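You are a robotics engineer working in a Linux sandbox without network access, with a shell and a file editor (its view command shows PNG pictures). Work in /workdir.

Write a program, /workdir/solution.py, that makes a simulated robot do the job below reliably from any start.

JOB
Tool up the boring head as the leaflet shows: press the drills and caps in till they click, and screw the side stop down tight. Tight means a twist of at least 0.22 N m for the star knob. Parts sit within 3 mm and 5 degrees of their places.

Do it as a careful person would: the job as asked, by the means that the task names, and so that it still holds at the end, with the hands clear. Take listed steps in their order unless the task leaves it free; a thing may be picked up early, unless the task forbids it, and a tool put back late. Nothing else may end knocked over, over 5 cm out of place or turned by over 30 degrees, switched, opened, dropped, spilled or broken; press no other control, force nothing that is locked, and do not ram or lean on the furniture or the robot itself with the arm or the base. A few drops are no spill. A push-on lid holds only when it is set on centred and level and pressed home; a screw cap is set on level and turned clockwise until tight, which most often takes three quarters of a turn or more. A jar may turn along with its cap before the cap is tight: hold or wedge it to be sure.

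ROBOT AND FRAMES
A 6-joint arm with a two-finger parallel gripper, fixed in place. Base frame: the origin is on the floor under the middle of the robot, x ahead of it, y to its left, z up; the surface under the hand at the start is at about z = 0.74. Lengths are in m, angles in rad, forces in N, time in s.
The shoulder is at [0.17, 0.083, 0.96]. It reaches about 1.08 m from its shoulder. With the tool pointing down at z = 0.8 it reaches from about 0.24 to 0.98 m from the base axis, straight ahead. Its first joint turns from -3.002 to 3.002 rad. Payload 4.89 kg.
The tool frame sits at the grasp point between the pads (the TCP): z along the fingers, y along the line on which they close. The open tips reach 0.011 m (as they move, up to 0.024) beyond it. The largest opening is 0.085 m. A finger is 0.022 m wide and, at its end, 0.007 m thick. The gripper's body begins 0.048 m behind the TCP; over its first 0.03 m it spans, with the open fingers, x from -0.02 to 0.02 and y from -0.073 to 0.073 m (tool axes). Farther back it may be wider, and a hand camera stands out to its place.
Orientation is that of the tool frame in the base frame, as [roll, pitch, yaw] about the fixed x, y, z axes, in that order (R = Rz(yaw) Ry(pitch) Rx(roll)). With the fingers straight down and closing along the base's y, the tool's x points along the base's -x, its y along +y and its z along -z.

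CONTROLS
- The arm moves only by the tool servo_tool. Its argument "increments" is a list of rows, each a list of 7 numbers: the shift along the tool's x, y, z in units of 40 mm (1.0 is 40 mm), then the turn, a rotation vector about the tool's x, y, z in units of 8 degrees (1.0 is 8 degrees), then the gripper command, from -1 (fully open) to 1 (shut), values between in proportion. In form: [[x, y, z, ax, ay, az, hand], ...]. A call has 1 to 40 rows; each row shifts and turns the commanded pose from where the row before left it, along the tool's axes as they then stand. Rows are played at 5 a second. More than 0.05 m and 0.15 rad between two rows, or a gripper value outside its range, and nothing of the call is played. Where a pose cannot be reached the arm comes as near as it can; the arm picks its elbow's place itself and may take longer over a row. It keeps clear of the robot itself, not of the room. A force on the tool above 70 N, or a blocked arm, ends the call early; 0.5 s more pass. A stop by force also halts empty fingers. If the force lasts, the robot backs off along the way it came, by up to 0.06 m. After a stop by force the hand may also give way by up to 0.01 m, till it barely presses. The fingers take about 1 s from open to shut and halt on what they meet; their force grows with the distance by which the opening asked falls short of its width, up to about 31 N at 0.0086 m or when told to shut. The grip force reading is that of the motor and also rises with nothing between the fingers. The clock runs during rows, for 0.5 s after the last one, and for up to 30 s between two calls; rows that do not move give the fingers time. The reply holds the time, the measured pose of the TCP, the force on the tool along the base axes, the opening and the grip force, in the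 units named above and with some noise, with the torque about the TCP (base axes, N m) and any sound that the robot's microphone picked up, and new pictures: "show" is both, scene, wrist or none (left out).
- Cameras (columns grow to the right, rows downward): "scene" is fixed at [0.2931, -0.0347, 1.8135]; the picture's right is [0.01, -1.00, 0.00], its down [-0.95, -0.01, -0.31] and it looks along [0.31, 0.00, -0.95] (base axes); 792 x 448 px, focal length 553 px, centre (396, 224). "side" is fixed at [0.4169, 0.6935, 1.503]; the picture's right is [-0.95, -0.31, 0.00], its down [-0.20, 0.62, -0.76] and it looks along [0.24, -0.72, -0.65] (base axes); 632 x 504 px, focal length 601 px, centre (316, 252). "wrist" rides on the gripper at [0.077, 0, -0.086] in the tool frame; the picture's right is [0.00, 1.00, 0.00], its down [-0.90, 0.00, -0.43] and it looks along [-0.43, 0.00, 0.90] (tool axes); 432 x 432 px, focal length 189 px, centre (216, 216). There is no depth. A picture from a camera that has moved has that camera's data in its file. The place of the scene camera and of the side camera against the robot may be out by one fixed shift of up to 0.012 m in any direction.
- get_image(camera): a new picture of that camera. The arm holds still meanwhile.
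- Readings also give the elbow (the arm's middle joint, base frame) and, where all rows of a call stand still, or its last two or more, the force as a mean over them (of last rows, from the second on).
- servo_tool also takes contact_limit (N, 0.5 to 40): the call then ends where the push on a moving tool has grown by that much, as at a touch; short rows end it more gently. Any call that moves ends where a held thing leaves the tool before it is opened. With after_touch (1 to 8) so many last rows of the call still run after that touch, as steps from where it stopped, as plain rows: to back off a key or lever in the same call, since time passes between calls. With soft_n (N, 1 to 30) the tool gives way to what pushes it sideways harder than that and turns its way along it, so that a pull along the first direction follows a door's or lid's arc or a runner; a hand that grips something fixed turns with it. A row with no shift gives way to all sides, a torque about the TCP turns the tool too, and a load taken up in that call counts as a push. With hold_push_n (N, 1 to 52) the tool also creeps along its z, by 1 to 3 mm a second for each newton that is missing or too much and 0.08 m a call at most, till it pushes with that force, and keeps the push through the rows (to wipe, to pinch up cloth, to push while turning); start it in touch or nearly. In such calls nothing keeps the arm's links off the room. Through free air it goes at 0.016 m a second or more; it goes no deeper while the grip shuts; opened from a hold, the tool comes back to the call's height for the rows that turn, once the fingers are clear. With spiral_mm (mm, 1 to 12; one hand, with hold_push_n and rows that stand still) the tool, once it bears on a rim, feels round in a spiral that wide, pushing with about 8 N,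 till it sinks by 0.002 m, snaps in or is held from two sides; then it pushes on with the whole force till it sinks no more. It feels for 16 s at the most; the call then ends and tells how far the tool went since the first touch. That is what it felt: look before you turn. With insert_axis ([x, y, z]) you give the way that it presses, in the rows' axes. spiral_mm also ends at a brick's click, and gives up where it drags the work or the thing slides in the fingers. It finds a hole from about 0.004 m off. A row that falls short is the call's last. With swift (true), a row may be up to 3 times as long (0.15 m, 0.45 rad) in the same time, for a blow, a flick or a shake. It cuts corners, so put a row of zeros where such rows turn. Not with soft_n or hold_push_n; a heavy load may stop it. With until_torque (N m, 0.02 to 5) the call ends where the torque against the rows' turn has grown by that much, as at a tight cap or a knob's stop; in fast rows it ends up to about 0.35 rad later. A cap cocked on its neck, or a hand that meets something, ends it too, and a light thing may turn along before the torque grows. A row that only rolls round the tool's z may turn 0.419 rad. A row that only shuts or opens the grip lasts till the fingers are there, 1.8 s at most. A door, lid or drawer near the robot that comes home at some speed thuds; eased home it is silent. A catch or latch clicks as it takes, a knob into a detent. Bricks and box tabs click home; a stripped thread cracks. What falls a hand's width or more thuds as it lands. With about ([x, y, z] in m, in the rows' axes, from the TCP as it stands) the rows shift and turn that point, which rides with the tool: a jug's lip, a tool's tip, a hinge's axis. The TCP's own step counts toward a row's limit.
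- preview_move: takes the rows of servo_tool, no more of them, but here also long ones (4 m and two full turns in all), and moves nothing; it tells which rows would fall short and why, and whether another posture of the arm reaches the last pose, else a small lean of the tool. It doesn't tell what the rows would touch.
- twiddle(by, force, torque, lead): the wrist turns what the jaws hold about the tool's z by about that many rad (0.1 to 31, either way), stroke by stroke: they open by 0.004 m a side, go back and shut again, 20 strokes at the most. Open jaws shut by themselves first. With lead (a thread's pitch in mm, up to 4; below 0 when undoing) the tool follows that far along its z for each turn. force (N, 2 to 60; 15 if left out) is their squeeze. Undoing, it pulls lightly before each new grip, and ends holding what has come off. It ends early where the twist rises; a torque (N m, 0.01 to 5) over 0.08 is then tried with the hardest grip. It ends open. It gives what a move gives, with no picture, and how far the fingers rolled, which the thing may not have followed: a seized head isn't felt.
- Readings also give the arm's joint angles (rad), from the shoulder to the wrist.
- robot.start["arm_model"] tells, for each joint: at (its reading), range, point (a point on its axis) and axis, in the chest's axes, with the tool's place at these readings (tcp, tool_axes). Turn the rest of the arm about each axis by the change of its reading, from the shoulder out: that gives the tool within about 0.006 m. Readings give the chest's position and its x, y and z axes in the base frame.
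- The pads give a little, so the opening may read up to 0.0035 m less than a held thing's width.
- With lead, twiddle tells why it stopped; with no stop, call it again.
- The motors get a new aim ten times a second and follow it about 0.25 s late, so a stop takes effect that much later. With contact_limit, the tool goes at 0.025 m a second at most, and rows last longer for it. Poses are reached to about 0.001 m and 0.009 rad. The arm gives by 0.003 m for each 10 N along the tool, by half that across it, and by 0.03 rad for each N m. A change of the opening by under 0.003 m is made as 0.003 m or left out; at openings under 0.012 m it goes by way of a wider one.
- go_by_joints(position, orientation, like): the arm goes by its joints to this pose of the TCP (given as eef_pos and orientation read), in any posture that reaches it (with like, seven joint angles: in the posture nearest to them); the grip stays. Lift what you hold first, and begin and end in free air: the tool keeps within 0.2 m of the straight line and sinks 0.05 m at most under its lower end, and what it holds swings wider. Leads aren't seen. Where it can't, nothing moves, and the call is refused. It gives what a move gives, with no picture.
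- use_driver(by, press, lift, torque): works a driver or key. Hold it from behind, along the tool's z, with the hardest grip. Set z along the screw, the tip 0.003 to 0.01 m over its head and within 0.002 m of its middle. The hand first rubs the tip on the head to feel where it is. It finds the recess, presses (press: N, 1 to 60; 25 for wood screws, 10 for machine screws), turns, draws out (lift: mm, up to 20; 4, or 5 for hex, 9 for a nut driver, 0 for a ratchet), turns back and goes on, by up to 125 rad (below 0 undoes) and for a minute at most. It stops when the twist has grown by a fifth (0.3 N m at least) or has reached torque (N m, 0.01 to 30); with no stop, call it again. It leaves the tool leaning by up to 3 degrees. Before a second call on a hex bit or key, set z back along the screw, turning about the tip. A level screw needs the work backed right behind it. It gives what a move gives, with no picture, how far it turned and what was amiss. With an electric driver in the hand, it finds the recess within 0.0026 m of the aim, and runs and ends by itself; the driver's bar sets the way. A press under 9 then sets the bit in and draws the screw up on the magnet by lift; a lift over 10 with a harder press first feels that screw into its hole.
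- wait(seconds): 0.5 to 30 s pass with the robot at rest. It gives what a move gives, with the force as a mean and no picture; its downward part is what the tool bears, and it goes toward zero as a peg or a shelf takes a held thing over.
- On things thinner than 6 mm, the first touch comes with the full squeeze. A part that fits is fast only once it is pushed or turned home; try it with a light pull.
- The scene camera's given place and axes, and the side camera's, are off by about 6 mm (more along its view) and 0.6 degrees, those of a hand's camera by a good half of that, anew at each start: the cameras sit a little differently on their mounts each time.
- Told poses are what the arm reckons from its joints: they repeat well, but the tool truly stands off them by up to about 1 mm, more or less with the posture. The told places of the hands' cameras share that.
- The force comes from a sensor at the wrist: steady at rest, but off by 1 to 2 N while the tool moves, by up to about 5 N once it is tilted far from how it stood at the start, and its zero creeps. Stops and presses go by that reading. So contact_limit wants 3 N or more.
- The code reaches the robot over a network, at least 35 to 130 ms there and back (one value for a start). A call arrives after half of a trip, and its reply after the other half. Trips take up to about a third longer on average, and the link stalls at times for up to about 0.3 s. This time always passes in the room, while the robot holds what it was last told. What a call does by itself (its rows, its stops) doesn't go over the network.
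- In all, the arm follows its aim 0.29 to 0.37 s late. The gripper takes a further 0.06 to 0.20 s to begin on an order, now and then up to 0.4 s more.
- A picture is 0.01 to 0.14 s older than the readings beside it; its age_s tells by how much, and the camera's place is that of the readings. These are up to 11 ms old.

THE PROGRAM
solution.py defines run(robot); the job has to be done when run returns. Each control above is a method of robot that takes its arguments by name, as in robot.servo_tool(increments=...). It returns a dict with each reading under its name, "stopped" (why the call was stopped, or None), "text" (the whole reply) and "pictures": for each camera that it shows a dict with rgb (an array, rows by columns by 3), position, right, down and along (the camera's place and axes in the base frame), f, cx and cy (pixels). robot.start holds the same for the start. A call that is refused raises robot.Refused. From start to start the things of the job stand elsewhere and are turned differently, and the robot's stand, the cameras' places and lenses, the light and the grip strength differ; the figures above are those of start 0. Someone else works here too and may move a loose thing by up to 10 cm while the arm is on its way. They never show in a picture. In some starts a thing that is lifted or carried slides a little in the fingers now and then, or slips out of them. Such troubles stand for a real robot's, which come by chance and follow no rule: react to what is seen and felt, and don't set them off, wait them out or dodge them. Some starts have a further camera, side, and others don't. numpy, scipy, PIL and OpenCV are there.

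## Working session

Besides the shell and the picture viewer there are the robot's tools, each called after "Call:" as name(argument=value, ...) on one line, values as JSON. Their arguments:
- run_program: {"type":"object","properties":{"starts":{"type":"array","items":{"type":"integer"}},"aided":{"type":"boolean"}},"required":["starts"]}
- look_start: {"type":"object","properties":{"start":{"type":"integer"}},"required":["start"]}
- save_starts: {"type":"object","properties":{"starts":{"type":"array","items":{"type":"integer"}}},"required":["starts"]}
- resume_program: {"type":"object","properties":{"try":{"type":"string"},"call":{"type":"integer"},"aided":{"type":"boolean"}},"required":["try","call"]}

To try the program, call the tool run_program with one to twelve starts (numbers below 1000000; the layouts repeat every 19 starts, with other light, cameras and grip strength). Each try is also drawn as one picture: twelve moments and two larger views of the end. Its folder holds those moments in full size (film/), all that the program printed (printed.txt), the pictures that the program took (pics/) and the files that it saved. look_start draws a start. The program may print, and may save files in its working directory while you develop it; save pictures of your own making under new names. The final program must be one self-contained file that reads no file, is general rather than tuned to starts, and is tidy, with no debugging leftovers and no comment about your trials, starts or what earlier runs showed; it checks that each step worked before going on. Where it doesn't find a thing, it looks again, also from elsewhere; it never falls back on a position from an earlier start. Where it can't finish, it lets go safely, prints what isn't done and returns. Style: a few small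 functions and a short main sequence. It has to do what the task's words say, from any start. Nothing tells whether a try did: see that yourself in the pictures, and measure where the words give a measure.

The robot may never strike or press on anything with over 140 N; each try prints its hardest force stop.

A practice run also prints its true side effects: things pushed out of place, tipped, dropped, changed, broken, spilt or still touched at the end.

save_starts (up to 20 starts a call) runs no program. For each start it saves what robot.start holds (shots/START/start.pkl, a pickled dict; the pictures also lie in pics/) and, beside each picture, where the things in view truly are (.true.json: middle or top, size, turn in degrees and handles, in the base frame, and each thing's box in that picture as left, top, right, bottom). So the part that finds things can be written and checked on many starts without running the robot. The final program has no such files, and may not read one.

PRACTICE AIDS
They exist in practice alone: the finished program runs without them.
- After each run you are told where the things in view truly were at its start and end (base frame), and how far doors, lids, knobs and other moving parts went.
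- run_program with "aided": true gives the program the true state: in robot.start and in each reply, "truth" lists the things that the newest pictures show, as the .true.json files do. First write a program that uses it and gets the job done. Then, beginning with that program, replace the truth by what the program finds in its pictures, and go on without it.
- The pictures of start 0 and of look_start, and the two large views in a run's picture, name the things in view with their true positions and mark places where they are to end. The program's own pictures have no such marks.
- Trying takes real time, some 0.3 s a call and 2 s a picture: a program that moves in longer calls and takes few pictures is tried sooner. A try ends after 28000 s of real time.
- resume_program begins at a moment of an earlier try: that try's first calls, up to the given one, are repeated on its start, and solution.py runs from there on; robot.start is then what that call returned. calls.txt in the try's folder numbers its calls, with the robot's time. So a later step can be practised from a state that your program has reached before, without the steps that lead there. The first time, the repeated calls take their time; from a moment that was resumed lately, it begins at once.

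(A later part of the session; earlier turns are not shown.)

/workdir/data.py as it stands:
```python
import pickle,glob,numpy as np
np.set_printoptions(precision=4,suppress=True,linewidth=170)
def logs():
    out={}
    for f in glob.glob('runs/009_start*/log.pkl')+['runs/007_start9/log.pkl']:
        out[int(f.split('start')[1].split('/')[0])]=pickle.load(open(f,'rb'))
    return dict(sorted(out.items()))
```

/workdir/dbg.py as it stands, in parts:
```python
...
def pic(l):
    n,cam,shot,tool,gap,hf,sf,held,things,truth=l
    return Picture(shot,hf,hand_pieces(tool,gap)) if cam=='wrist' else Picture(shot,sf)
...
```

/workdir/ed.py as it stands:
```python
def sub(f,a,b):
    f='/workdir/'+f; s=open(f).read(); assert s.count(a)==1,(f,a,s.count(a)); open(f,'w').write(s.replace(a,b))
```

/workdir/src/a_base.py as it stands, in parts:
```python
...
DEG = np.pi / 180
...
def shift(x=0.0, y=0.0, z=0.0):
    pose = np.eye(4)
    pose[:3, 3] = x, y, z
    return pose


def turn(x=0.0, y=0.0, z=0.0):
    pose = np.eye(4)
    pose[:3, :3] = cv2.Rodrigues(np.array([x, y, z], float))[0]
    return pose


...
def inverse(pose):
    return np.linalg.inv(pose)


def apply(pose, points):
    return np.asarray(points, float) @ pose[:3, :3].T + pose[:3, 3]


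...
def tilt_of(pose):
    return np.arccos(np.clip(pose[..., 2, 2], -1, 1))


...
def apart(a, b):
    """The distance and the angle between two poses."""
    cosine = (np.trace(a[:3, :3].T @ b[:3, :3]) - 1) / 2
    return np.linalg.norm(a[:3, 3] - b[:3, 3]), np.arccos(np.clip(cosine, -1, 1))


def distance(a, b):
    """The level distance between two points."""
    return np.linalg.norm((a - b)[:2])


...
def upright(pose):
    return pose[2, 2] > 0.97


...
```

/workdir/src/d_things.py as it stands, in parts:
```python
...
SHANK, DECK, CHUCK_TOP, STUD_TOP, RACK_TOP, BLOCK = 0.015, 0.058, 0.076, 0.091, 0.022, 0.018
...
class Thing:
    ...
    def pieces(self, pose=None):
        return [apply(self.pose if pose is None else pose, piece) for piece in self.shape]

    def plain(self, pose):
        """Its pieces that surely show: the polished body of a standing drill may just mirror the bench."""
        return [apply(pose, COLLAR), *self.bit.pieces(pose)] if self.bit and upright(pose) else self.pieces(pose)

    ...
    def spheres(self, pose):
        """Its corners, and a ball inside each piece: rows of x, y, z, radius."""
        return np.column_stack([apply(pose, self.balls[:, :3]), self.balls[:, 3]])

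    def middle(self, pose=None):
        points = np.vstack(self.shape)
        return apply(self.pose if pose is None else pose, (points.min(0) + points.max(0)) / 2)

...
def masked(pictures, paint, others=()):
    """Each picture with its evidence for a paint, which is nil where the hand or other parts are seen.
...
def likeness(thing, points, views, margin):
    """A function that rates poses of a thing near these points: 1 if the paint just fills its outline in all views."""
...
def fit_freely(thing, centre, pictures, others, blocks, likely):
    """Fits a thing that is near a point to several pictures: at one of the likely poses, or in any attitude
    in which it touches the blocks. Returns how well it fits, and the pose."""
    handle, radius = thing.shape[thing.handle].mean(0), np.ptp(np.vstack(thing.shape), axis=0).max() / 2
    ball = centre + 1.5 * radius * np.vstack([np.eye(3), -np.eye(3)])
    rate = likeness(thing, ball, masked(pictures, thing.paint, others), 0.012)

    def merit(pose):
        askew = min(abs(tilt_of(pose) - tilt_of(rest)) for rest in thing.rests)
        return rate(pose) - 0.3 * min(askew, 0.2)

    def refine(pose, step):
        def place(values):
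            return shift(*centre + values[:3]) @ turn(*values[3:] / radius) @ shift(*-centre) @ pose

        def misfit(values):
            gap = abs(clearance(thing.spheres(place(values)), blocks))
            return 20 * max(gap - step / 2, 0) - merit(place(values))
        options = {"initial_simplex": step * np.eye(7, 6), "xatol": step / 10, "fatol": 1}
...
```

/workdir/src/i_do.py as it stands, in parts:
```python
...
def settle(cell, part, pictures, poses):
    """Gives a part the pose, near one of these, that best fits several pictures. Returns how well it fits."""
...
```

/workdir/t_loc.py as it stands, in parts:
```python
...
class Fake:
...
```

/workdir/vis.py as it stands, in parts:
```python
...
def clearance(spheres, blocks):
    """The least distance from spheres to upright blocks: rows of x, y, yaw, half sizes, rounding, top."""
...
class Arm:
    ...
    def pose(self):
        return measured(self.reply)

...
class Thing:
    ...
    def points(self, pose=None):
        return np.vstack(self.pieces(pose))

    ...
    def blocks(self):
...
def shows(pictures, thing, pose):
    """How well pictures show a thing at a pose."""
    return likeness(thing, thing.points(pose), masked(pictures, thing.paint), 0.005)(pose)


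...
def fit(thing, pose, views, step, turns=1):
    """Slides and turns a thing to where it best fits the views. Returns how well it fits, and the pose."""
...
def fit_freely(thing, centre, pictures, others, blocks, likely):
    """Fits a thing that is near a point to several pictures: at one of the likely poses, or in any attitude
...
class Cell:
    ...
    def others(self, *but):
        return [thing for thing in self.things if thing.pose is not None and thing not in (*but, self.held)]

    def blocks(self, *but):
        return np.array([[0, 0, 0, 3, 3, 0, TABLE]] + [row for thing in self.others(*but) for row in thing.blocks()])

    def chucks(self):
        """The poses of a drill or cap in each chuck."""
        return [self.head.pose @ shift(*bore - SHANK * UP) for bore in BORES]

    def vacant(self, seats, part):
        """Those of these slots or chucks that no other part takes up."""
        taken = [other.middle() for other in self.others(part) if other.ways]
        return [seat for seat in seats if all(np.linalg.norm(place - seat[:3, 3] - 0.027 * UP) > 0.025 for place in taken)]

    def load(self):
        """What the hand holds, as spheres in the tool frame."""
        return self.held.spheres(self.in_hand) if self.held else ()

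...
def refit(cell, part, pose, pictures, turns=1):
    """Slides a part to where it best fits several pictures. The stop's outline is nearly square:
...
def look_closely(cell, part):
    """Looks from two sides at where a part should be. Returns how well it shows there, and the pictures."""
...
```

```bash
cd /workdir; cat src/i_do*; cat dev.py; cat build.sh
```

```text
# ---------------------------------------------------------------- looking closely at a part

def refit(cell, part, pose, pictures, turns=1):
    """Slides a part to where it best fits several pictures. The stop's outline is nearly square:
    its hole tells which of these quarter turns is right, and exactly where it is."""
    views = masked(pictures, part.paint, cell.others(part))
    if part.shape is not STOP or not upright(pose):
        return fit(part, pose, views, 0.002)
    options = []
    for k in range(turns):
        score, turned = fit(part, moved(part, pose, 0, 0, k * np.pi / 2), views, 0.002)
        hole, offset = hole_offset(pictures, apply(turned, BLOCK * UP), 0.0043)
        options.append((hole, score, shift(*offset / 2) @ turned))
    return max(options, key=first)[1:]


def adopt(cell, part, pose):
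    """Gives a part its pose; in a slot or a chuck that is known exactly."""
    seats = [seat for seat in cell.slots + cell.chucks() if part.pin and upright(pose) and apart(seat, pose)[0] < 0.005]
    part.pose, part.seated = (seats[0], True) if seats else (pose, False)


def settle(cell, part, pictures, poses):
    """Gives a part the pose, near one of these, that best fits several pictures. Returns how well it fits."""
    found = [refit(cell, part, pose, pictures, turns=4) for pose in poses]
    score, pose = max(found, key=lambda one: one[0] - part.doubt(one[1]))
    if score - part.doubt(pose) < 0.8:
        centre, likely = part.pieces(pose)[part.handle].mean(0), [pose for _, pose in found]
        score, pose = fit_freely(part, centre, pictures, cell.others(part), cell.blocks(part), likely)
        if part.shape is STOP and upright(pose):
            pose = refit(cell, part, pose, pictures, turns=4)[1]
    adopt(cell, part, pose)
    return score


def update_neighbours(cell, part, picture):
    """Other loose parts nearby may have been moved too."""
    for other in cell.others(part):
        if other.ways and not other.seated and distance(other.middle(), part.middle()) < 0.18:
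            other.pose = (sight(cell, other, picture, other.middle()) + [other.pose])[0]


def look_closely(cell, part):
    """Looks from two sides at where a part should be. Returns how well it shows there, and the pictures."""
    expected, heading = part.middle(), cell.arm.bearing(part.middle()) + 0.8 * len(part.misses)
    steep = cell.look(expected, heading, 0, 0.17)
    found = sight(cell, part, steep, expected)
    if not found and shows([steep], part, part.pose) - part.doubt(part.pose) > 0.4:
        found = [part.pose]
    if not found or distance(part.middle(found[0]), expected) > 0.025:
        part.misses.append(part.pose)
        part.pose = found[0] if found else None
        return 0, []
    part.pose = found[0]
    update_neighbours(cell, part, steep)
    pictures = [steep, cell.look(part.middle(), heading + 1, 0.6, 0.17)]
    poses = [pose for pose in found if distance(part.middle(pose), part.middle()) < 0.04]
    return settle(cell, part, pictures, poses[:5]), pictures


def against_head(cell, part):
    return (clearance(part.spheres(part.pose), cell.head.blocks()) < 0.012
            and apply(inverse(cell.head.pose), part.middle())[0] < 0.035)


def search_head(cell, part, pictures):
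    """Whether a part has got onto the head or against it; if so, it is given its pose."""
    others, pictures = cell.others(part), pictures + cell.head_views()
    places = apply(cell.head.pose, grid((-0.08, 0.04, 31), (-0.25, 0.2, 113), (0.008, 0.1, 24)))
    likely = cell.vacant(cell.chucks(), part) + [pose for pose in (part.pose, cell.goal) if pose is not None]
    centre = densest(masked(pictures, part.paint, others), places)
    score, pose = fit_freely(part, centre, pictures, others, cell.blocks(part), likely)
    if score + part.leeway() / 2 < 0.33:
        return False
    adopt(cell, part, pose)
    return True


def locate(cell, part):
    """Finds out exactly how a loose part rests, wherever it has got to. Returns close pictures of it, if any."""
    for _ in range(5):
        if part.pose is not None and part.doubt(part.pose) > 0.35:
            part.pose = None
        score, pictures = (0, []) if part.pose is None else look_closely(cell, part)
        if score < 0.85 and (part.pose is None or against_head(cell, part)) and search_head(cell, part, pictures):
            return []
        if score + part.leeway() > 0.6:
            return pictures
        if pictures or part.pose is None:
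            part.misses.append(part.pose)
        if part.pose is None:
            seek(cell, part)
    raise Trouble(f"the {part.name} could not be made out")


def still_there(cell, part, earlier):
    """A last look before the fingers go down."""
    picture = cell.picture()
    if part.seated or not earlier:
        return against_head(cell, part) or shows([picture], part.bit or part, part.pose) > 0.1
    here = shows([picture], part, part.pose)
    best, pose = fit(part, part.pose, masked([picture], part.paint, cell.others(part)), 0.002)
    if here + part.leeway() < 0.05 or best > max(here + 0.25, 0.7) and distance(part.middle(pose), part.middle()) > 0.006:
        return False
    if here > 0.7:
        part.pose = refit(cell, part, part.pose, earlier + [picture])[1]
    return True


# ---------------------------------------------------------------- taking parts and setting them down

STIFFNESS, TRIES = 2500, 16


def headroom(part, tool):
    """How far the hand has to rise for its fingertips to be above a part."""
    return np.clip(part.points()[:, 2].max() + 0.036 - tool[2, 3], 0.04, 0.08)


def descend(arm, tool, force=8):
    """Goes straight down to a pose, or till it touches. Returns by how much it fell short."""
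    arm.aim = arm.pose
    arm.line(tool, contact_limit=force)
    return arm.pose[2, 3] - tool[2, 3]


def rise(arm, height):
    arm.line(raised(arm.aim, height))
    arm.aim = arm.pose


def take(cell, part, move, earlier):
    arm = cell.arm
    arm.gap = move.opening
    cell.travel(raised(part.pose @ move.grip, headroom(part, part.pose @ move.grip)))
    there, part.seated = still_there(cell, part, earlier), False
    if not there:
        raise Trouble(f"the {part.name} is not where it was")
    if descend(arm, part.pose @ move.grip) > 0.002:
        raise Trouble(f"the fingers met something beside the {part.name}")
    cell.width = arm.grip(0)
    cell.held, cell.in_hand, cell.goal = part, inverse(arm.pose) @ part.pose, part.pose
    if not move.width - 0.008 < cell.width < move.width + 0.004:
        raise Trouble(f"the {part.name} is not properly in the fingers")


def feel_in(arm):
    """Feels round for the hole and pushes the part into it."""
    arm.play([arm.aim] * 3, hold_push_n=12, spiral_mm=4, insert_axis=(-arm.aim[2, :3]).tolist())
    push = max(arm.reply["wrist_force"][2], 0) / STIFFNESS
    arm.aim = raised(arm.pose, -push)
    arm.line(raised(arm.aim, push))


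def put(cell, goal, into):
    """Lifts the held part, carries it to a pose and lowers it till it rests there; into: a hole has to be found."""
    arm, part, tool = cell.arm, cell.held, goal @ inverse(cell.in_hand)
    rise(arm, 0.03)
    cell.check_hold()
    cell.goal = goal
    cell.travel(raised(tool, 0.05 if part.shape is STOP and into else 0.03))
    for enough in [0.0045] + 3 * [0.011 if part.pin else 0.0075]:
        short = descend(arm, raised(tool, -0.002))
        cell.check_hold()
        if short < enough or not into:
            return
        feel_in(arm)
    raise Trouble(f"the {part.name} did not go in")


def let_go(cell, pose, seated):
    """Opens the fingers a little and notes where the part is left."""
    part, cell.held = cell.held, None
    part.pose, part.seated = pose, seated
    cell.arm.grip(cell.arm.reply["finger_gap"] + RELEASE)


def bring(cell, part, goals, most_lean=MOST_LEAN):
    """Takes a part to one of the goals, regripping it on the way if need be. The open fingers stay round it."""
    for _ in range(6):
        try:
            earlier = [] if part.seated and not against_head(cell, part) else locate(cell, part)
            move, last = next_move(cell, part, goals, most_lean)
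            take(cell, part, move, earlier)
        except Trouble:
            part.misses.append(part.pose)
            part.seated = False
            raise
        part.misses.clear()
        slots = [slot for slot in cell.slots if apart(slot, move.goal)[0] < 0.004]
        put(cell, move.goal, last or bool(slots))
        let_go(cell, slots[0] if slots else move.goal, last or bool(slots))
        if last:
            return
        rise(cell.arm, headroom(part, cell.arm.pose))
    raise Trouble(f"the {part.name} could not be got hold of")


# ---------------------------------------------------------------- when something goes wrong

def set_down(cell):
    """Lowers the held part till it touches: where it came from if it is still over that, else on the open bench."""
    arm, part = cell.arm, cell.held
    pose = part.pose
    if distance(part.middle(arm.pose @ cell.in_hand), part.middle()) > 0.005:
        rise(arm, 0.03)
        pose = min(aside(cell, part, arm.pose @ cell.in_hand),
                   key=lambda pose: strain(arm, raised(pose, 0.01) @ inverse(cell.in_hand), cell.width, cell.blocks()))
        cell.travel(raised(pose, 0.03) @ inverse(cell.in_hand))
    descend(arm, raised(arm.pose, -0.036), 5)
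    let_go(cell, pose, False)
    rise(arm, 0.07)


def find_fallen(cell):
    """Looks down from above for the part that has left the fingers; unseen, it may be in the hole below them."""
    arm, part = cell.arm, cell.held
    below = part.middle(arm.pose @ cell.in_hand)
    part.pose = cell.held = None
    rise(arm, 0.06)
    arm.gap = OPEN
    picture = cell.look(np.r_[below[:2], TABLE + 0.14], arm.bearing(below), 0, 0.13)
    found = sight(cell, part, picture)
    if found:
        part.pose = found[0]
    elif distance(below, part.middle(cell.goal)) < 0.01:
        adopt(cell, part, cell.goal)


def recover(cell):
    """Gets the hand empty and clear."""
    arm = cell.arm
    arm.aim = arm.pose
    if cell.held is None:
        rise(arm, 0.05)
    elif arm.grip(0) > 0.003:
        set_down(cell)
    else:
        find_fallen(cell)


def persist(cell, step, *arguments):
    for attempt in range(TRIES):
        try:
            if attempt:
                recover(cell)
            return step(cell, *arguments)
        except Trouble as trouble:
            print(f"Try {attempt + 1}: {trouble}.")
    raise Trouble(f"{TRIES} tries failed")


def withdraw(cell):
    """Lowers whatever is still held till it rests, lets go of it and lifts the hand clear."""
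    arm = cell.arm
    if cell.held and arm.reply["finger_gap"] > 0.003:
        descend(arm, raised(arm.pose, TABLE + 0.02 - arm.pose[2, 3]), 5)
        let_go(cell, None, False)
    arm.aim = arm.pose
    rise(arm, max(TABLE + 0.26 - arm.pose[2, 3], 0))


# ---------------------------------------------------------------- the job

def press(cell, part, force):
    """Presses on a part's top with the shut fingers. Returns how far the top stands above its due height."""
    arm, blocks = cell.arm, cell.blocks(part)
    top = apply(part.pose, np.vstack(part.shape)[:, 2].max() * UP)
    tool = min(spins(shift(*top + tip_reach(0) * UP) @ hand(0)),
               key=lambda pose: strain(arm, pose, 0, blocks) + 0.1 * apart(pose, arm.aim)[1])
    arm.grip(0)
    cell.travel(raised(tool, 0.015))
    descend(arm, raised(tool, -0.005 - force / 1300), force)
    proud = arm.pose[2, 3] - tool[2, 3]
    arm.line(raised(tool, 0.015))
    return proud


def fit_pin(cell, part, chuck):
    """Sets a drill or cap into a chuck and presses it in till it clicks."""
    arm = cell.arm
    arm.sounds.clear()
    bring(cell, part, spins(cell.chucks()[chuck - 1]))
    rise(arm, headroom(part, arm.pose))
    for force in (25, 40):
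        if "snap" in str(arm.sounds) or abs(press(cell, part, force)) > 0.006:
            break
    if "snap" not in str(arm.sounds):
        raise Trouble(f"the {part.name} did not click")


def fit_stop(cell, stop):
    """Sets the side stop over the stud and its pin, with the fence towards the chucks."""
    bring(cell, stop, [cell.head.pose @ shift(*STUD)])
    rise(cell.arm, 0.05)
    pictures = [cell.picture()]
    if shows(pictures, stop, stop.pose) < max(0.4, shows(pictures, stop, raised(stop.pose, 0.009))):
        raise Trouble("the side stop is not down on the head")


def fit_knob(cell, knob):
    """Sets the star knob on the stud and screws it down till it is tight on the stop."""
    arm = cell.arm
    bring(cell, knob, spins(cell.head.pose @ shift(*STUD[:2], STUD_TOP - 0.0075)), most_lean=DEG)
    rise(arm, 0.004)
    tight = any("twist" in str(arm.note(cell.robot.twiddle(by=31, force=15, torque=0.3, lead=1.25))) for _ in range(4))
    arm.aim, arm.gap = arm.pose, arm.reply["finger_gap"]
    rise(arm, 0.04)
    knob.pose = raised(knob.pose, DECK + BLOCK - STUD_TOP + 0.0075)
    if not tight or abs(press(cell, knob, 4)) > 0.004:
        raise Trouble("the star knob is not tight on the stop")


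LEAFLET = [("thick black drill", fit_pin, 1), ("thick orange drill", fit_pin, 8),
           ("medium orange drill", fit_pin, 2), ("medium black drill", fit_pin, 7),
           ("thin orange drill", fit_pin, 4), ("thin black drill", fit_pin, 5),
           ("first cap", fit_pin, 3), ("second cap", fit_pin, 6), ("side stop", fit_stop), ("star knob", fit_knob)]


def run(robot):
    cell, to_do = Cell(robot), [name for name, *_ in LEAFLET]
    try:
        persist(cell, survey)
        for name, step, *where in LEAFLET:
            persist(cell, step, cell.parts[name], *where)
            to_do.remove(name)
        print("The head is tooled up.")
    except (Trouble, robot.Refused) as trouble:
        print(f"Stopped: {trouble}. Not fitted: {', '.join(to_do)}.")
    withdraw(cell)


# ================= dev logging =================
import time as _time, pickle as _pickle, traceback as _tb
np.set_printoptions(precision=4, suppress=True, linewidth=200)
_S = {"cell": None, "log": []}
def _mm(v): return np.round(np.asarray(v) * 1e3, 1).tolist()
def _truth(reply, cell):
    if not cell or not cell.held or "truth" not in reply: return ""
    part = cell.held; tool = measured(reply) if "eef_pos" in reply else cell.arm.pose
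    want = part.middle(tool @ cell.in_hand)
    T = [t for t in reply["truth"] if t["name"].split()[-2:] == part.name.split()[-2:] and t["name"][:5] == part.name[:5] or (part.name[-3:] == "cap" == t["name"][-3:])]
    if not T: return " T:none"
    t = min(T, key=lambda t: np.linalg.norm(t["centre"] - want))
    return f" T:inhand err tool{_mm((t['centre'] - want) @ tool[:3, :3])} tilt {t['tilt']} yaw {t['yaw']}"
class _Spy:
    def __init__(self, robot): self._r = robot; self.start = robot.start; self.Refused = robot.Refused; self.n = 0
    def __getattr__(self, name):
        f = getattr(self._r, name)
        def call(**k):
            self.n += 1; cell = _S["cell"]
            r = f(**k); o = {a: b for a, b in k.items() if a not in ("increments", "insert_axis")}
            if name == "get_image":
                _S["log"].append((self.n, k["camera"], r["pictures"][k["camera"]], cell.arm.pose, cell.arm.reply["finger_gap"], cell.hand_fix, cell.scene_fix, cell.held and (cell.held.name, cell.in_hand), [(t.name, t.pose) for t in cell.things], r.get("truth")))
                print(f"  {self.n} pic {k['camera']}{_truth(r, cell)}")
            else:
                e = inverse(cell.arm.aim) @ measured(r)
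                print(f"  {self.n} {name[:5]} n={len(k.get('increments', []))} {o or ''} t={r['time']:.0f} p={np.round(r['eef_pos'], 4).tolist()} err={_mm(np.array(r['eef_pos']) - cell.arm.aim[:3, 3])} a={apart(e, np.eye(4))[1]:.3f} gap={r['finger_gap']*1e3:.1f} F={np.round(r['wrist_force']).astype(int).tolist()} {(r['stopped'] or '').replace('stopped in ','').replace('the force on the tool changed by as much as was asked; the commanded pose now lies on the row','TOUCH').replace(chr(39)+'s line, as far along as the tool got','')} {r.get('heard') or ''}{_truth(r, cell)}")
                if name != "servo_tool" or "spiral_mm" in k or "out of reach" in r["text"]: print("      TEXT", " | ".join(r["text"].split("\n")[12:])[:400])
            return r
        return call
def _wrap(name):
    f = globals()[name]
    def g(*a, **k):
        t0 = _time.process_time(); nm = next((x.name for x in a if isinstance(x, Thing)), "")
        print(f"> {name} {nm}")
        try: out = f(*a, **k)
        except Trouble as e: print(f"< {name} TROUBLE {e}"); raise
        part = next((x for x in a if isinstance(x, Thing)), None)
        if name == "next_move": print(f"< last={out[1]} leans {lean_of(part.pose @ out[0].grip) / DEG:.0f} {lean_of(out[0].goal @ out[0].grip) / DEG:.0f} width {out[0].width*1e3:.1f} open {out[0].opening*1e3:.1f} goal {out[0].goal[:3, 3]} cpu {_time.process_time() - t0:.1f}")
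        elif name in ("locate", "settle", "still_there", "seek", "press", "search_head"): print(f"< {name} {round(float(out), 4) if isinstance(out, (bool, float, np.bool_, np.floating)) else ''} {None if part.pose is None else (part.middle(), round(np.arccos(np.clip(part.pose[2, 2], -1, 1)) / DEG))}")
        elif name == "survey": print("< survey", a[0].head.pose[:3, 3], yaw_of(a[0].head.pose) / DEG, [(t.name, None if t.pose is None else _mm(apply(inverse(a[0].head.pose), t.middle())[:2])) for t in a[0].things])
        return out
    globals()[name] = g
for _n in [n for n in ("survey", "record_head", "search_head", "locate", "next_move", "still_there", "settle", "take", "feel_in", "let_go", "press", "seek", "bring", "recover", "set_down", "find_fallen", "withdraw") if n in globals()]: _wrap(_n)
_init = Cell.__init__
def _init2(self, robot): _init(self, robot); _S["cell"] = self
Cell.__init__ = _init2
_run = run
def run(robot):
    import io, contextlib, sys
    buf = io.StringIO()
    with contextlib.redirect_stdout(buf):
        try: _run(_Spy(robot))
        except Exception: print("EXC", _tb.format_exc()[-1500:])
    open("dev.txt", "w").write(buf.getvalue())
    print("\n".join(l[:200] for l in buf.getvalue().split("\n") if l and l[0] not in " ><" )[-_S.get("tail", 900):])
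    _pickle.dump(_S["log"], open("log.pkl", "wb"))
#!/bin/bash
# build.sh [extra files]: concatenates the parts
cd /workdir
cat src/[a-z]_*.py > vis.py
cat src/[a-z]_*.py "$@" > solution.py
python -c "import ast;ast.parse(open('solution.py').read())"
```

```bash
cd /workdir; cat t_loc.py; cat stress2.py; cat story.sh; cat t_free.py; cat t_null.py
```

```text
# t_loc.py regex RUNNUM...: look_closely offline on logged picture pairs against the truth
from dbg import *
import re,glob,time,os
from multiprocessing import Pool
class Fake:
    held=None
    def __init__(s,l,q):
        s.things=things(l); s.head=s.things[0]; s.q=q; s.arm=s
        s.slots=[t.pose@shift(*x-SHANK*UP) for t in s.things if t.name=='rack' for x in SLOTS]
        for t in s.things: t.seated=True
    def bearing(s,p): return 0
    def look(s,*a): return s.q.pop(0)
    others=Cell.others; blocks=Cell.blocks; chucks=Cell.chucks; within=Cell.within; vacant=Cell.vacant
def run1(run):
    T=open(f'runs/{run}/dev.txt').read().split('\n'); L=None; out=[]
    for i,l in enumerate(T):
        if l.startswith('> settle') and re.search(sys.argv[1],l) and not any(x.startswith('> still') for x in T[i-2:i]):
            name=l[9:]; ns=[int(x.split()[0]) for x in T[max(i-6,0):i] if ' pic wrist' in x][-2:]
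            if len(ns)<2: continue
            L=L or load(run); c=Fake(L[ns[0]],[pic(L[n]) for n in ns]); part=next((t for t in c.things if t.name==name),None)
            if part is None or not L[ns[1]][9]: continue
            tr=[t for t in L[ns[1]][9] if t['name']==name or name[-3:]==t['name'][-3:]=='cap']
            if not tr: continue
            t=min(tr,key=lambda t:np.linalg.norm(t['centre']-part.middle()))
            if distance(np.array(t['centre']),part.middle())>0.04 or t['centre'][2]>0.805: continue
            t0=time.time(); s,_=look_closely(c,part)
            m=re.search(r'< settle (\S+) \(array\(\[(.*?)\]\), (\d+)',T[i+1]); old=(float(m[1]),np.linalg.norm(np.array(eval(m[2]))-t['centre'])*1e3,abs(int(m[3])-t['tilt']))
            new=(s,99,99) if part.pose is None else (s,np.linalg.norm(part.middle()-t['centre'])*1e3,abs(tilt_of(part.pose)/DEG-t['tilt']))
            out.append((run,ns,name,t['tilt'],old,new,time.time()-t0))
    return out
if __name__=='__main__':
    cv2.setNumThreads(1)
    runs=[d[5:] for r in sys.argv[2:] for d in sorted(glob.glob(f'runs/{r}*')) if os.path.exists(d+'/log.pkl')]
    with Pool(2) as p: R=sum(p.map(run1,runs,1),[])
    bad=lambda v:v[1]>3.5 or v[2]>7
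    for r in R:
        if bad(r[5]) or r[5][0]<0.65: print(r[0],r[1],r[2],r[3],'old',np.round(r[4],2),'new',np.round(r[5],2))
    for k in (4,5):
        v=np.array([r[k] for r in R]); print(len(R),'bad',sum(map(bad,v)),'score',np.percentile(v[:,0],[5,25,50]).round(2),'err',np.percentile(v[:,1],[50,90]).round(2))
    print('cpu',np.mean([r[6] for r in R]))

# ================= stress (practice only): one drop per part, just before its place; real recovery =================
_done = set()
_travel = Cell.travel
_rng = None
def _travel2(self, goal):
    global _rng
    if self.held and self.held.name not in _done and abs(apply(inverse(self.head.pose), self.goal[:3, 3])[0]) < 0.003 and self.goal[2, 3] > 0.79:
        if _rng is None: _rng = np.random.default_rng(int(abs(self.head.pose[:2, 3].sum()) * 1e7) % 100000)
        _done.add(self.held.name); arm = self.arm
        back = _rng.uniform(0.0, 0.03); dx = self.head.pose[:3, 0]
        _travel(self, shift(*-(back + 0.06) * dx) @ goal)
        rows = []; aim = arm.aim
        for i in range(1, 5):
            pose = shift(*-max(back + 0.06 - 0.02 * i, 0) * dx) @ goal
            step, aim = inverse(aim) @ pose, pose
            rows.append(np.r_[step[:3, 3] / 0.04, 0, 0, 0, 1 if i < 3 else 1 - 2 * (self.width + 0.008) / OPEN].tolist())
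        arm.note(self.robot.servo_tool(increments=rows)); arm.aim = arm.pose
        _S["dropped"] = True
        raise Trouble(f"DROP {back * 1e3:.0f}")
    return _travel(self, goal)
Cell.travel = _travel2
TRIES = 7
def _true(cell, name):
    for l in _S["log"][:-40:-1]:
        T = [t for t in l[9] or [] if t["name"] == name or name[-3:] == t["name"][-3:] == "cap"]
        T = [t for t in T if all(o.pose is None or o.name == name or distance(o.middle(), t["centre"]) > 0.02 for o in cell.parts.values() if o.name[-3:] == "cap")]
        if T or l[0] < _S.get("since", 0): return T[:1] if l[0] >= _S.get("since", 0) else []
    return []
_persist = persist
def persist(cell, step, *a):
    try: return _persist(cell, step, *a)
    except Trouble as e:
        if step is survey: raise
        T = _true(cell, a[0].name)
        print("LOST", a[0].name, [(np.round(_mm(apply(inverse(cell.head.pose), t["centre"]))).tolist(), t["tilt"]) for t in T]); a[0].pose = None; withdraw(cell)
        if T and T[0]["centre"][2] > TABLE: cell.add(Thing("junk", [cylinder(0.025, 0, T[0]["centre"][2] - TABLE + (0.012 if 60 < T[0]["tilt"] < 120 else 0.04))], None, flat(*T[0]["centre"][:2], 0), 1)).seated = True
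_recover = recover
def recover(cell):
    if _S.pop("dropped", None):
        _S["since"] = cell.robot.n; name = cell.held.name; find_fallen(cell)
        print(" FELL", name, [(np.round(_mm(apply(inverse(cell.head.pose), t["centre"]))).tolist(), t["tilt"]) for t in _true(cell, name)])
    else: _recover(cell)
_seek = seek
def seek(cell, thing, pictures=()):
    if thing.name in _done and len(thing.misses) > 2 and not [t for t in _true(cell, thing.name) if t["centre"][2] > TABLE]: raise Trouble("gone")
    _seek(cell, thing, pictures)
_S["tail"] = 1
#!/bin/bash
# story.sh RUN 'from-regex' [count]: the decisions after a line
grep -E "^(<|Try|LOST| FELL|> (take|seek|search_head|set_down))|pic " runs/$1/dev.txt | sed -E 's/ T:.*//; s/array//; s/ +/ /g; s/ pic wrist//; s/ pic scene/s/; s/ goal.*//; s/the arm did not get there: //; s/; the commanded.*//; s/ TROUBLE.*/ X/' | grep -vE "^< (bring|take) X" | awk -v p="$2" -v n=${3:-40} 'f==0 && $0~p {f=1} f && c++<n {printf "%s|", $0}'; echo
from t_fall import *
import time
from multiprocessing import Pool
def one(i):
    c=CASES[i]; P,C,T,L=get(c); H=T[0].pose; part=mk(c['name']); t0=time.time()
    others=[t for t in T if t.name!=c['name']]
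    for t in others:
        if t.name=='junk': t.ways=1; t.shape=[cylinder(0.016,0.05 if abs(apply(inverse(H),t.pose[:3,3])[0])<0.035 else 0,0.085 if abs(apply(inverse(H),t.pose[:3,3])[0])<0.035 else 0.02)]
    B=np.array([[0,0,0,3,3,0,TABLE]]+[r for t in others if t.name!='junk' for r in t.blocks()])
    V=masked(P,part.paint,others)
    G=apply(H,grid((-0.09,0.09,46),(-0.25,0.2,113),(0.008,0.1,24))); G=G[np.linalg.norm(G-apply(H,np.array(c['T'][0])/1e3),axis=1)<0.05]; centre=densest(V,G)
    s,p=fit_freely(part,centre,P+C[:int(sys.argv[1])],others,B,[H@shift(*b-SHANK*UP) for b in BORES])
    e=apply(inverse(H),part.middle(p))*1e3-c['T'][0]
    ims=[]; m=apply(H,np.array(c['T'][0])/1e3)
    for (q,ev),n in zip(V,c['pics']):
        cam,aff=q.window(np.array([m]),0.06,180); w=lambda a: cv2.warpAffine(a,aff,(180,180),flags=cv2.INTER_LINEAR|cv2.WARP_INVERSE_MAP)
        g=cv2.cvtColor(((w(ev)+1)*127).astype(np.uint8),cv2.COLOR_GRAY2BGR)
        for pc in part.pieces(p): cv2.drawContours(g,cv2.findContours(cam.cover([pc]),cv2.RETR_LIST,cv2.CHAIN_APPROX_NONE)[0],-1,(0,0,255),1)
        ims+=[cv2.convertScaleAbs(w(L[n][2]['rgb'][:,:,::-1].copy()),alpha=1.2),g]
    pickle.dump((c['run'],c['name'],p,[(t.name,t.pose) for t in T if t.name!='junk' and t.name!=c['name']]),open(f'v/p{i}.pkl','wb'))
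    cv2.putText(ims[0],str(i),(3,14),0,0.5,(0,255,255),1); cv2.imwrite(f'v/f{i}.png',np.hstack(ims))
    return f"{i} {''.join(w[0] for w in c['name'].split())} {s:.2f} err {np.round(e).astype(int)} tilt {np.arccos(p[2,2])/DEG:.0f}/{c['T'][1]} {time.time()-t0:.0f}s"+(' ***' if np.linalg.norm(e)>4.5 or (i in (1,12,14,22,23) and p[0,2]<0.8) or abs(np.arccos(p[2,2])/DEG-c['T'][1])>12 else '')
if __name__=='__main__':
    cv2.setNumThreads(1)
    with Pool(2) as p: print('\n'.join(p.map(one,[int(a) for a in sys.argv[2:]] or range(len(CASES)),1)))
from t_fall import *
from multiprocessing import Pool
ALL=list(falls.cases('021'))
def one(c):
    P,C,T,L=get(c); H=T[0].pose; part=mk(c['name']); others=[t for t in T if t.name!=c['name']]
    if any(t.name=='junk' and abs(apply(inverse(H),t.pose[:3,3])[0])<0.12 for t in others): return ''
    V=masked(P,part.paint,others); G=apply(H,grid((-0.08,0.04,31),(-0.25,0.2,113),(0.008,0.1,24)))
    votes=sum(p.sample(cv2.GaussianBlur(e,(0,0),4),G,-1) for p,e in V); g=G[np.argmax(votes)]
    d=np.linalg.norm(g-apply(H,np.array(c['T'][0])/1e3)) if c['T'] else 1
    B=np.array([[0,0,0,3,3,0,TABLE]]+[r for t in others if t.name!='junk' for r in t.blocks()])
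    s=fit_freely(part,g,P,others,B,[H@shift(*b-SHANK*UP) for b in BORES])[0]
    return f"{'NEAR' if near(c) else 'far'}{'+' if d<0.03 else '-'} {''.join(w[0] for w in c['name'].split())} v{votes.max():.1f} s{s:.2f}"
if __name__=='__main__':
    cv2.setNumThreads(1)
    with Pool(2) as p: print(' | '.join(sorted(filter(None,p.map(one,ALL,5)))))
```

```bash
cd /workdir; export OMP_NUM_THREADS=1; cp -r src v/src_ctx7_start; python - <<'E'
from ed import sub
sub('src/i_do.py','''    poses = [pose for pose in found if distance(part.middle(pose), part.middle()) < 0.04]
    return settle(cell, part, pictures, poses[:5]), pictures''','''    slots = cell.vacant(cell.slots, part) if part.pin else []
    poses = [pose for pose in found[:5] + slots if distance(part.middle(pose), part.middle()) < 0.035]
    return settle(cell, part, pictures, poses), pictures''')
sub('src/d_things.py','if self.bit and upright(pose) else self.pieces(pose)','if self.bit and pose[2, 2] > 0.7 else self.pieces(pose)')
E
./build.sh dev.py; time python t_loc.py drill 017 022 023
```

```text
022_start50 [119, 121] thick orange drill 93 old [0.85 3.16 0.  ] new [1.04 3.67 0.  ]
022_start56 [160, 163] medium orange drill 0 old [  0.26  22.18 143.  ] new [0.73 7.39 0.  ]
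023_start131 [69, 71] thick orange drill 30 old [0.57 3.16 5.  ] new [ 0.49 13.07 30.  ]
79 bad 4 score [0.67 0.82 0.85] err [1.17 2.9 ]
79 bad 3 score [0.81 0.9  0.98] err [1.28 2.34]
cpu 1.1969975851759125
real	0m54.343s
user	1m43.812s
sys	0m0.753s
```

```bash
cd /workdir; export OMP_NUM_THREADS=1; cat > t_one.py <<'E'
from t_loc import *
run,name,a,b=sys.argv[1],sys.argv[2],int(sys.argv[3]),int(sys.argv[4])
L=load(run); c=Fake(L[a],[pic(L[n]) for n in (a,b)]); part=next(t for t in c.things if t.name==name)
tr=[t for t in L[b][9] if t['name']==name or name[-3:]==t['name'][-3:]=='cap']
H=c.head.pose
print([(np.round(apply(inverse(H),t['centre'])*1e3,1),t['tilt']) for t in tr])
print('slots',[np.round(apply(inverse(H),part.middle(s))*1e3,1).tolist() for s in c.slots])
P=list(c.q)
s,_=look_closely(c,part); print(s,np.round(apply(inverse(H),part.middle())*1e3,1),tilt_of(part.pose)/DEG)
for sl in c.slots:
    if distance(part.middle(sl),part.middle())<0.04: print('slot',refit(c,part,sl,P)[0],shows(P,part,sl))
E
python t_one.py 022_start56 "medium orange drill" 160 163; python t_one.py 023_start131 "thick orange drill" 69 71; python tv.py 022_start56 "medium orange drill" 160 163
```

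```text
[(array([  25.4, -279.1,   44.5]), 0)]
slots [[25.3, -406.0, 44.5], [25.4, -364.0, 44.5], [25.6, -322.0, 44.5], [25.7, -280.0, 44.5], [25.9, 224.6, 44.5], [25.9, 266.6, 44.5], [25.9, 308.6, 44.5], [25.8, 350.6, 44.5]]
0.7339309299613077 [  23.4 -280.4   37.5] 0.0
slot 0.7091665958401105 0.6942780985735371
[(array([  37. , -333.6,   50.8]), 30)]
slots [[25.0, -405.8, 45.8], [24.9, -363.8, 45.8], [24.8, -321.8, 45.8], [24.7, -279.8, 45.8], [25.5, 223.8, 45.8], [25.2, 265.8, 45.8], [25.0, 307.8, 45.8], [24.8, 349.8, 45.8]]
0.49051429109739786 [  38.9 -338.4   38.8] 0.0
slot -0.07736254461225879 0.08729068946400376
slot -0.20972250003496706 -0.26194500760091555
```

View /workdir/v/a.png

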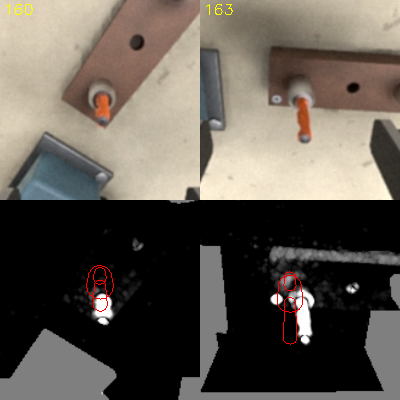

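```bash
cd /workdir; export OMP_NUM_THREADS=1; python - <<'E'
from ed import sub
sub('src/i_do.py','''    seats = [seat for seat in cell.slots + cell.chucks() if part.pin and upright(pose) and apart(seat, pose)[0] < 0.005]
''','''    seats = [seat for seat in cell.slots + cell.chucks() if part.pin and upright(pose)
             and distance(seat[:3, 3], pose[:3, 3]) < 0.005 and pose[2, 3] < seat[2, 3] + 0.005]
''')
E
./build.sh dev.py; python tv.py 023_start131 "thick orange drill" 69 71; (python t_loc.py 'cap|stop|knob' 017 022 023; python t_loc.py drill 017 022 023) 2>&1 | tail -30
```

```text
017_start16 [199, 201] star knob 0 old [0.89 1.49 0.  ] new [0.89 3.55 0.  ]
022_start50 [548, 551] second cap 180 old [ 0.58  8.64 71.  ] new [  0.78   0.3  180.  ]
022_start50 [562, 564] second cap 180 old [  0.73   1.43 180.  ] new [  0.73   1.36 180.  ]
022_start56 [396, 398] first cap 180 old [  0.8    2.37 180.  ] new [  0.8    2.33 180.  ]
022_start56 [496, 498] second cap 180 old [  0.83   1.7  180.  ] new [  0.83   1.41 180.  ]
022_start56 [508, 510] second cap 180 old [0.81 0.94 0.  ] new [  0.83   1.45 180.  ]
199 bad 22 score [0.69 0.83 0.89] err [1.03 3.1 ]
199 bad 6 score [0.79 0.83 0.89] err [0.99 2.17]
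cpu 1.9915978273554662
022_start50 [119, 121] thick orange drill 93 old [0.85 3.16 0.  ] new [1.04 3.67 0.  ]
023_start131 [69, 71] thick orange drill 30 old [0.57 3.16 5.  ] new [ 0.49 13.07 30.  ]
79 bad 4 score [0.67 0.82 0.85] err [1.17 2.9 ]
79 bad 2 score [0.81 0.9  0.98] err [1.27 2.25]
cpu 1.1390212578109549
```

View /workdir/v/a.png

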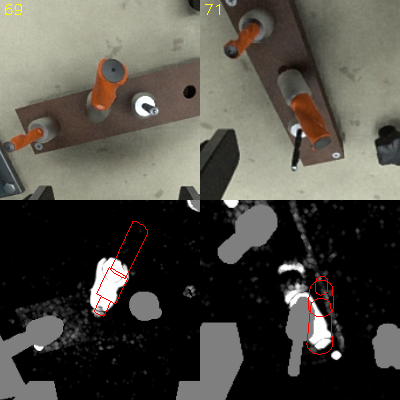

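```bash
cd /workdir; export OMP_NUM_THREADS=1; python t_free.py 2 > v/free_before.txt; cat v/free_before.txt | tr '\n' '|'; cp src/d_things.py v/d_things_bak.py; python - <<'E'
from ed import sub
sub('src/d_things.py','''            gap = abs(clearance(thing.spheres(place(values)), blocks))
''','''            spheres = thing.spheres(place(values))
            gap = max(clearance(spheres, blocks), -clearance(spheres[solid], blocks))
''')
sub('src/d_things.py','''    rate = likeness(thing, ball, masked(pictures, thing.paint, others), 0.012)

    def merit''','''    rate = likeness(thing, ball, masked(pictures, thing.paint, others), 0.012)
    solid = thing.balls[:, 2] > (SHANK / 2 if thing.pin else -1)

    def merit''')
E
./build.sh dev.py; echo; python t_free.py 2 > v/free_after.txt; cat v/free_after.txt | tr '\n' '|'; echo; python t_one.py 023_start131 "thick orange drill" 69 71
```

```text
0 tbd 0.81 err [ 1  0 -1] tilt 0/0 8s|1 mbd 0.39 err [1 0 0] tilt 89/89 6s|2 sc 0.82 err [ 1 -1  0] tilt 0/0 6s|3 ss 0.87 err [2 0 1] tilt 0/0 5s|4 tod 0.72 err [ 1  0 -1] tilt 0/0 7s|5 mod 0.63 err [0 1 1] tilt 0/0 7s|6 mbd 0.89 err [2 2 0] tilt 91/90 8s|7 fc 0.88 err [1 0 1] tilt 91/90 6s|8 tod 0.96 err [ 0 -1  1] tilt 93/93 9s|9 fc 0.88 err [0 1 2] tilt 90/90 5s|10 ss 0.90 err [0 1 1] tilt 1/0 6s|11 mod 0.85 err [2 0 1] tilt 92/90 7s|12 mbd 0.18 err [-29   9   7] tilt 0/90 6s ***|13 tbd 0.38 err [ -7   1 -11] tilt 27/19 7s ***|14 tbd 0.36 err [0 0 1] tilt 90/90 7s|15 fc 0.73 err [0 0 1] tilt 180/180 5s|16 sc 0.45 err [-1 -2  0] tilt 0/0 7s|17 tbd 0.88 err [ 2 -1  1] tilt 94/93 7s|18 mbd 0.73 err [ 1  0 -1] tilt 1/0 7s|19 tod 0.93 err [2 0 0] tilt 90/90 8s|20 sc 0.71 err [1 0 1] tilt 90/90 6s|21 sk 0.66 err [ 3 -1  0] tilt 69/69 11s|22 mod 0.51 err [0 0 1] tilt 89/90 7s|23 tod 0.40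 err [ 0  0 -1] tilt 90/90 7s|24 fc 0.65 err [-1  0  0] tilt 0/0 6s|25 sc 0.68 err [0 1 0] tilt 90/91 7s|26 ss 0.86 err [0 0 0] tilt 166/164 4s|27 tod 1.05 err [0 1 1] tilt 93/93 9s|28 mbd 0.92 err [ 2  1 -1] tilt 90/90 8s|29 fc 0.53 err [1 0 1] tilt 2/0 6s|30 sc 0.89 err [1 0 1] tilt 90/90 7s|
0 tbd 0.81 err [ 1  0 -1] tilt 0/0 8s|1 mbd 0.39 err [1 0 0] tilt 89/89 6s|2 sc 0.82 err [ 1 -1  0] tilt 0/0 6s|3 ss 0.87 err [2 0 1] tilt 0/0 5s|4 tod 0.72 err [ 1  0 -1] tilt 1/0 7s|5 mod 0.66 err [ 0  2 -1] tilt 1/0 7s|6 mbd 0.89 err [2 2 0] tilt 92/90 8s|7 fc 0.88 err [1 0 1] tilt 91/90 6s|8 tod 0.96 err [ 0 -1  1] tilt 93/93 9s|9 fc 0.88 err [0 1 2] tilt 90/90 6s|10 ss 0.90 err [0 1 1] tilt 1/0 6s|11 mod 0.85 err [2 0 1] tilt 92/90 8s|12 mbd 0.18 err [-29   9   7] tilt 0/90 7s ***|13 tbd 0.42 err [-1  1 -3] tilt 19/19 7s|14 tbd 0.36 err [0 0 1] tilt 90/90 7s|15 fc 0.73 err [0 0 1] tilt 180/180 6s|16 sc 0.45 err [-1 -2  0] tilt 0/0 8s|17 tbd 0.89 err [ 2 -1  0] tilt 94/93 8s|18 mbd 0.73 err [ 1  0 -2] tilt 1/0 8s|19 tod 0.93 err [2 0 0] tilt 90/90 8s|20 sc 0.71 err [1 0 1] tilt 90/90 6s|21 sk 0.66 err [ 3 -1  0] tilt 69/69 11s|22 mod 0.51 err [0 0 1] tilt 89/90 7s|23 tod 0.40 err [ 0  0 -1] tilt 90/90 7s|24 fc 0.65 err [-1  0  0] tilt 0/0 6s|25 sc 0.68 err [0 1 0] tilt 90/91 7s|26 ss 0.86 err [0 0 0] tilt 166/164 5s|27 tod 1.05 err [1 0 1] tilt 93/93 10s|28 mbd 0.92 err [ 2  1 -1] tilt 90/90 8s|29 fc 0.53 err [1 0 1] tilt 1/0 6s|30 sc 0.89 err [1 0 1] tilt 90/90 7s|
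[(array([  37. , -333.6,   50.8]), 30)]
slots [[25.0, -405.8, 45.8], [24.9, -363.8, 45.8], [24.8, -321.8, 45.8], [24.7, -279.8, 45.8], [25.5, 223.8, 45.8], [25.2, 265.8, 45.8], [25.0, 307.8, 45.8], [24.8, 349.8, 45.8]]
0.49051429109739786 [  38.9 -338.4   38.8] 0.0
slot -0.07736254461225879 0.08729068946400376
slot -0.20972250003496706 -0.26194500760091555
```

```bash
cd /workdir; export OMP_NUM_THREADS=1; cat >> t_one.py <<'E'
t=tr[0]; best=[]
V=masked(P,part.paint,c.others(part))
for a in np.arange(0,360,10)*DEG:
    R=turn(z=a)@turn(y=t['tilt']*DEG); p=shift(*t['centre']-part.middle(R))@R
    best.append((likeness(part,part.points(p),V,0.005)(p),a/DEG,p))
s,a,p=max(best,key=first); print('true',s,a,clearance(part.spheres(p),c.blocks(part)),clearance(part.spheres(p)[part.balls[:,2]>SHANK/2],c.blocks(part)))
print(fit(part,p,V,0.002)[0])
for k in range(4):
    part.misses=[None]*k
    s,q=fit_freely(part,part.pieces()[1].mean(0),P,c.others(part),c.blocks(part),[]); print(round(s,2),np.round((part.middle(q)-t['centre'])*1e3),round(tilt_of(q)/DEG))
E
python t_one.py 023_start131 "thick orange drill" 69 71
```

```text
[(array([  37. , -333.6,   50.8]), 30)]
slots [[25.0, -405.8, 45.8], [24.9, -363.8, 45.8], [24.8, -321.8, 45.8], [24.7, -279.8, 45.8], [25.5, 223.8, 45.8], [25.2, 265.8, 45.8], [25.0, 307.8, 45.8], [24.8, 349.8, 45.8]]
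0.49051429109739786 [  38.9 -338.4   38.8] 0.0
slot -0.07736254461225879 0.08729068946400376
slot -0.20972250003496706 -0.26194500760091555
true 0.8583412507173049 310.0 -0.0072749853 -0.0032798098
0.8753007954110088
0.48 [ 13. -14.  -4.] 22
0.78 [-2.  1. -2.] 31
0.74 [-4.  4. -1.] 42
0.78 [-1.  1. -2.] 31
```

```bash
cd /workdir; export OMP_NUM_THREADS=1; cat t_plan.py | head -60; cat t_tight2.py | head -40
```

```text
from vis import *
import data, pickle, time, sys
CAL=pickle.load(open('cal.pkl','rb'))
class R: pass
def make(s,L):
    r=R(); r.start=pickle.load(open(f'shots/{s}/start.pkl','rb')); cell=Cell(r)
    log=L[s]; H,fix=CAL[s]; cell.head.pose=H
    l=[l for l in log if l[0]=='park'][0]; p=Picture(l[1]); p.pose=H@inverse(spot_head(p))@p.pose
    find_cards(cell,p)
    for y in (0.287,-0.343):
        rk=cell.add(Thing('rack',RACK,'brown',H@shift(0.025,y))); cell.slots+=[rk.pose@shift(*sl-SHANK*UP) for sl in SLOTS]
    P={}
    for (t,c),sl in zip(product(SIZES,('black','orange')),[1,6,3,7,5,0]):
        d=cell.add(make_drill(t,c)); d.pose=cell.slots[sl]; P[d.name]=d
    for t in make_loose_parts():
        f=sight(cell,cell.add(t),p); P[t.name]=t
        if not f: continue
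        t.pose=f[0][1]; tl=[round(np.degrees(np.arccos(q[2,2]))) for _,q in f[:1]]
        for l in log:
            if l[0] in ('side stop','star knob','blanking cap') and l[0][-3:]==t.name[-3:]:
                q=Picture(l[1],fix,hand_pieces(l[2],OPEN))
                F=search(t,q,cell.others(t),lambda x:np.linalg.norm((x-t.middle())[:2])<0.02)
                F=[f for f in F if abs(f[1][2,2]-t.rests[0][2,2])<0.1]
                if F and F[0][0]>0.75: t.pose=F[0][1]; break
    cell.parts=P
    return cell
def ln(T): return round(np.arccos(np.clip(-T[2,2],-1,1))/DEG*(1 if T[2,0]<=1e-6 else -1))
def goals_of(cell,n):
    H=cell.head.pose; job=next(j for j in LEAFLET if j[0]==n)
    if n=='side stop': return [H@shift(*STUD)],MOST_LEAN
    if n=='star knob': return spins(H@shift(*STUD[:2],STUD_TOP-0.0075)),DEG
    return spins(H@shift(*BORES[job[2]-1]-SHANK*UP)),MOST_LEAN
def chain_of(cell,n):
    part=cell.parts[n]; o=''; goals,ml=goals_of(cell,n)
    try:
        for k in range(5):
            m,last=next_move(cell,part,goals,ml)
            a,b=part.pose@m.grip,m.goal@m.grip
            o+=f"[{ln(a)},{ln(b)} w{m.width*1e3:.0f} r{cell.arm.room(raised(a,.006),m.opening,cell.blocks(part))*1e3:.0f},{cell.arm.room(raised(b,.006),m.width+RELEASE,cell.blocks(part))*1e3:.0f}"
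            cell.arm.gap=m.opening; ha=raised(a,headroom(part,a))
            if not cell.way(ha): o+=' NOWAY1'
            cell.arm.aim=raised(a,.03); cell.arm.gap=0; cell.held=part; cell.in_hand=inverse(m.grip); cell.width=m.width
            hb=raised(b,0.05 if part.shape is STOP and last else 0.03)
            w=cell.way(hb)
            o+=' NOWAY2]' if not w else f' z{max(q[2,3] for q in w)*1e3-740:.0f}]'
            cell.held=None; cell.arm.gap=m.width+RELEASE
            part.pose=next((sl for sl in cell.slots if apart(sl,m.goal)[0]<0.004),m.goal)
            cell.arm.aim=raised(b,headroom(part,b))
            if last: break
    except Trouble as e: o+='FAIL'
    return o
if __name__=='__main__':
  try: C=pickle.load(open('cells.pkl','rb'))
  except Exception:
    L=data.logs(); C={s:[(t.name,t.pose) for t in make(s,L).things] for s in L}; pickle.dump(C,open('cells.pkl','wb'))
def cell_from(s,things):
    import dbg
    r=R(); r.start=pickle.load(open(f'shots/{s}/start.pkl','rb')); cell=Cell(r); cell.head.pose=things[0][1]
    for n,p in things[1:]:
        t=cell.add(dbg.mk(n,p))
from t_tight import *
for a in sys.argv[1:]:
    name,k=a.split(':'); name={'s':'side stop','k':'star knob','c':'first cap'}[name]
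    s,cell,part,c=setup(name,int(k)); t0=time.time(); print(a,np.round(apply(inverse(cell.head.pose),part.middle())[:2]*1e3),chain_of(cell,name),round(time.time()-t0),flush=True)
```

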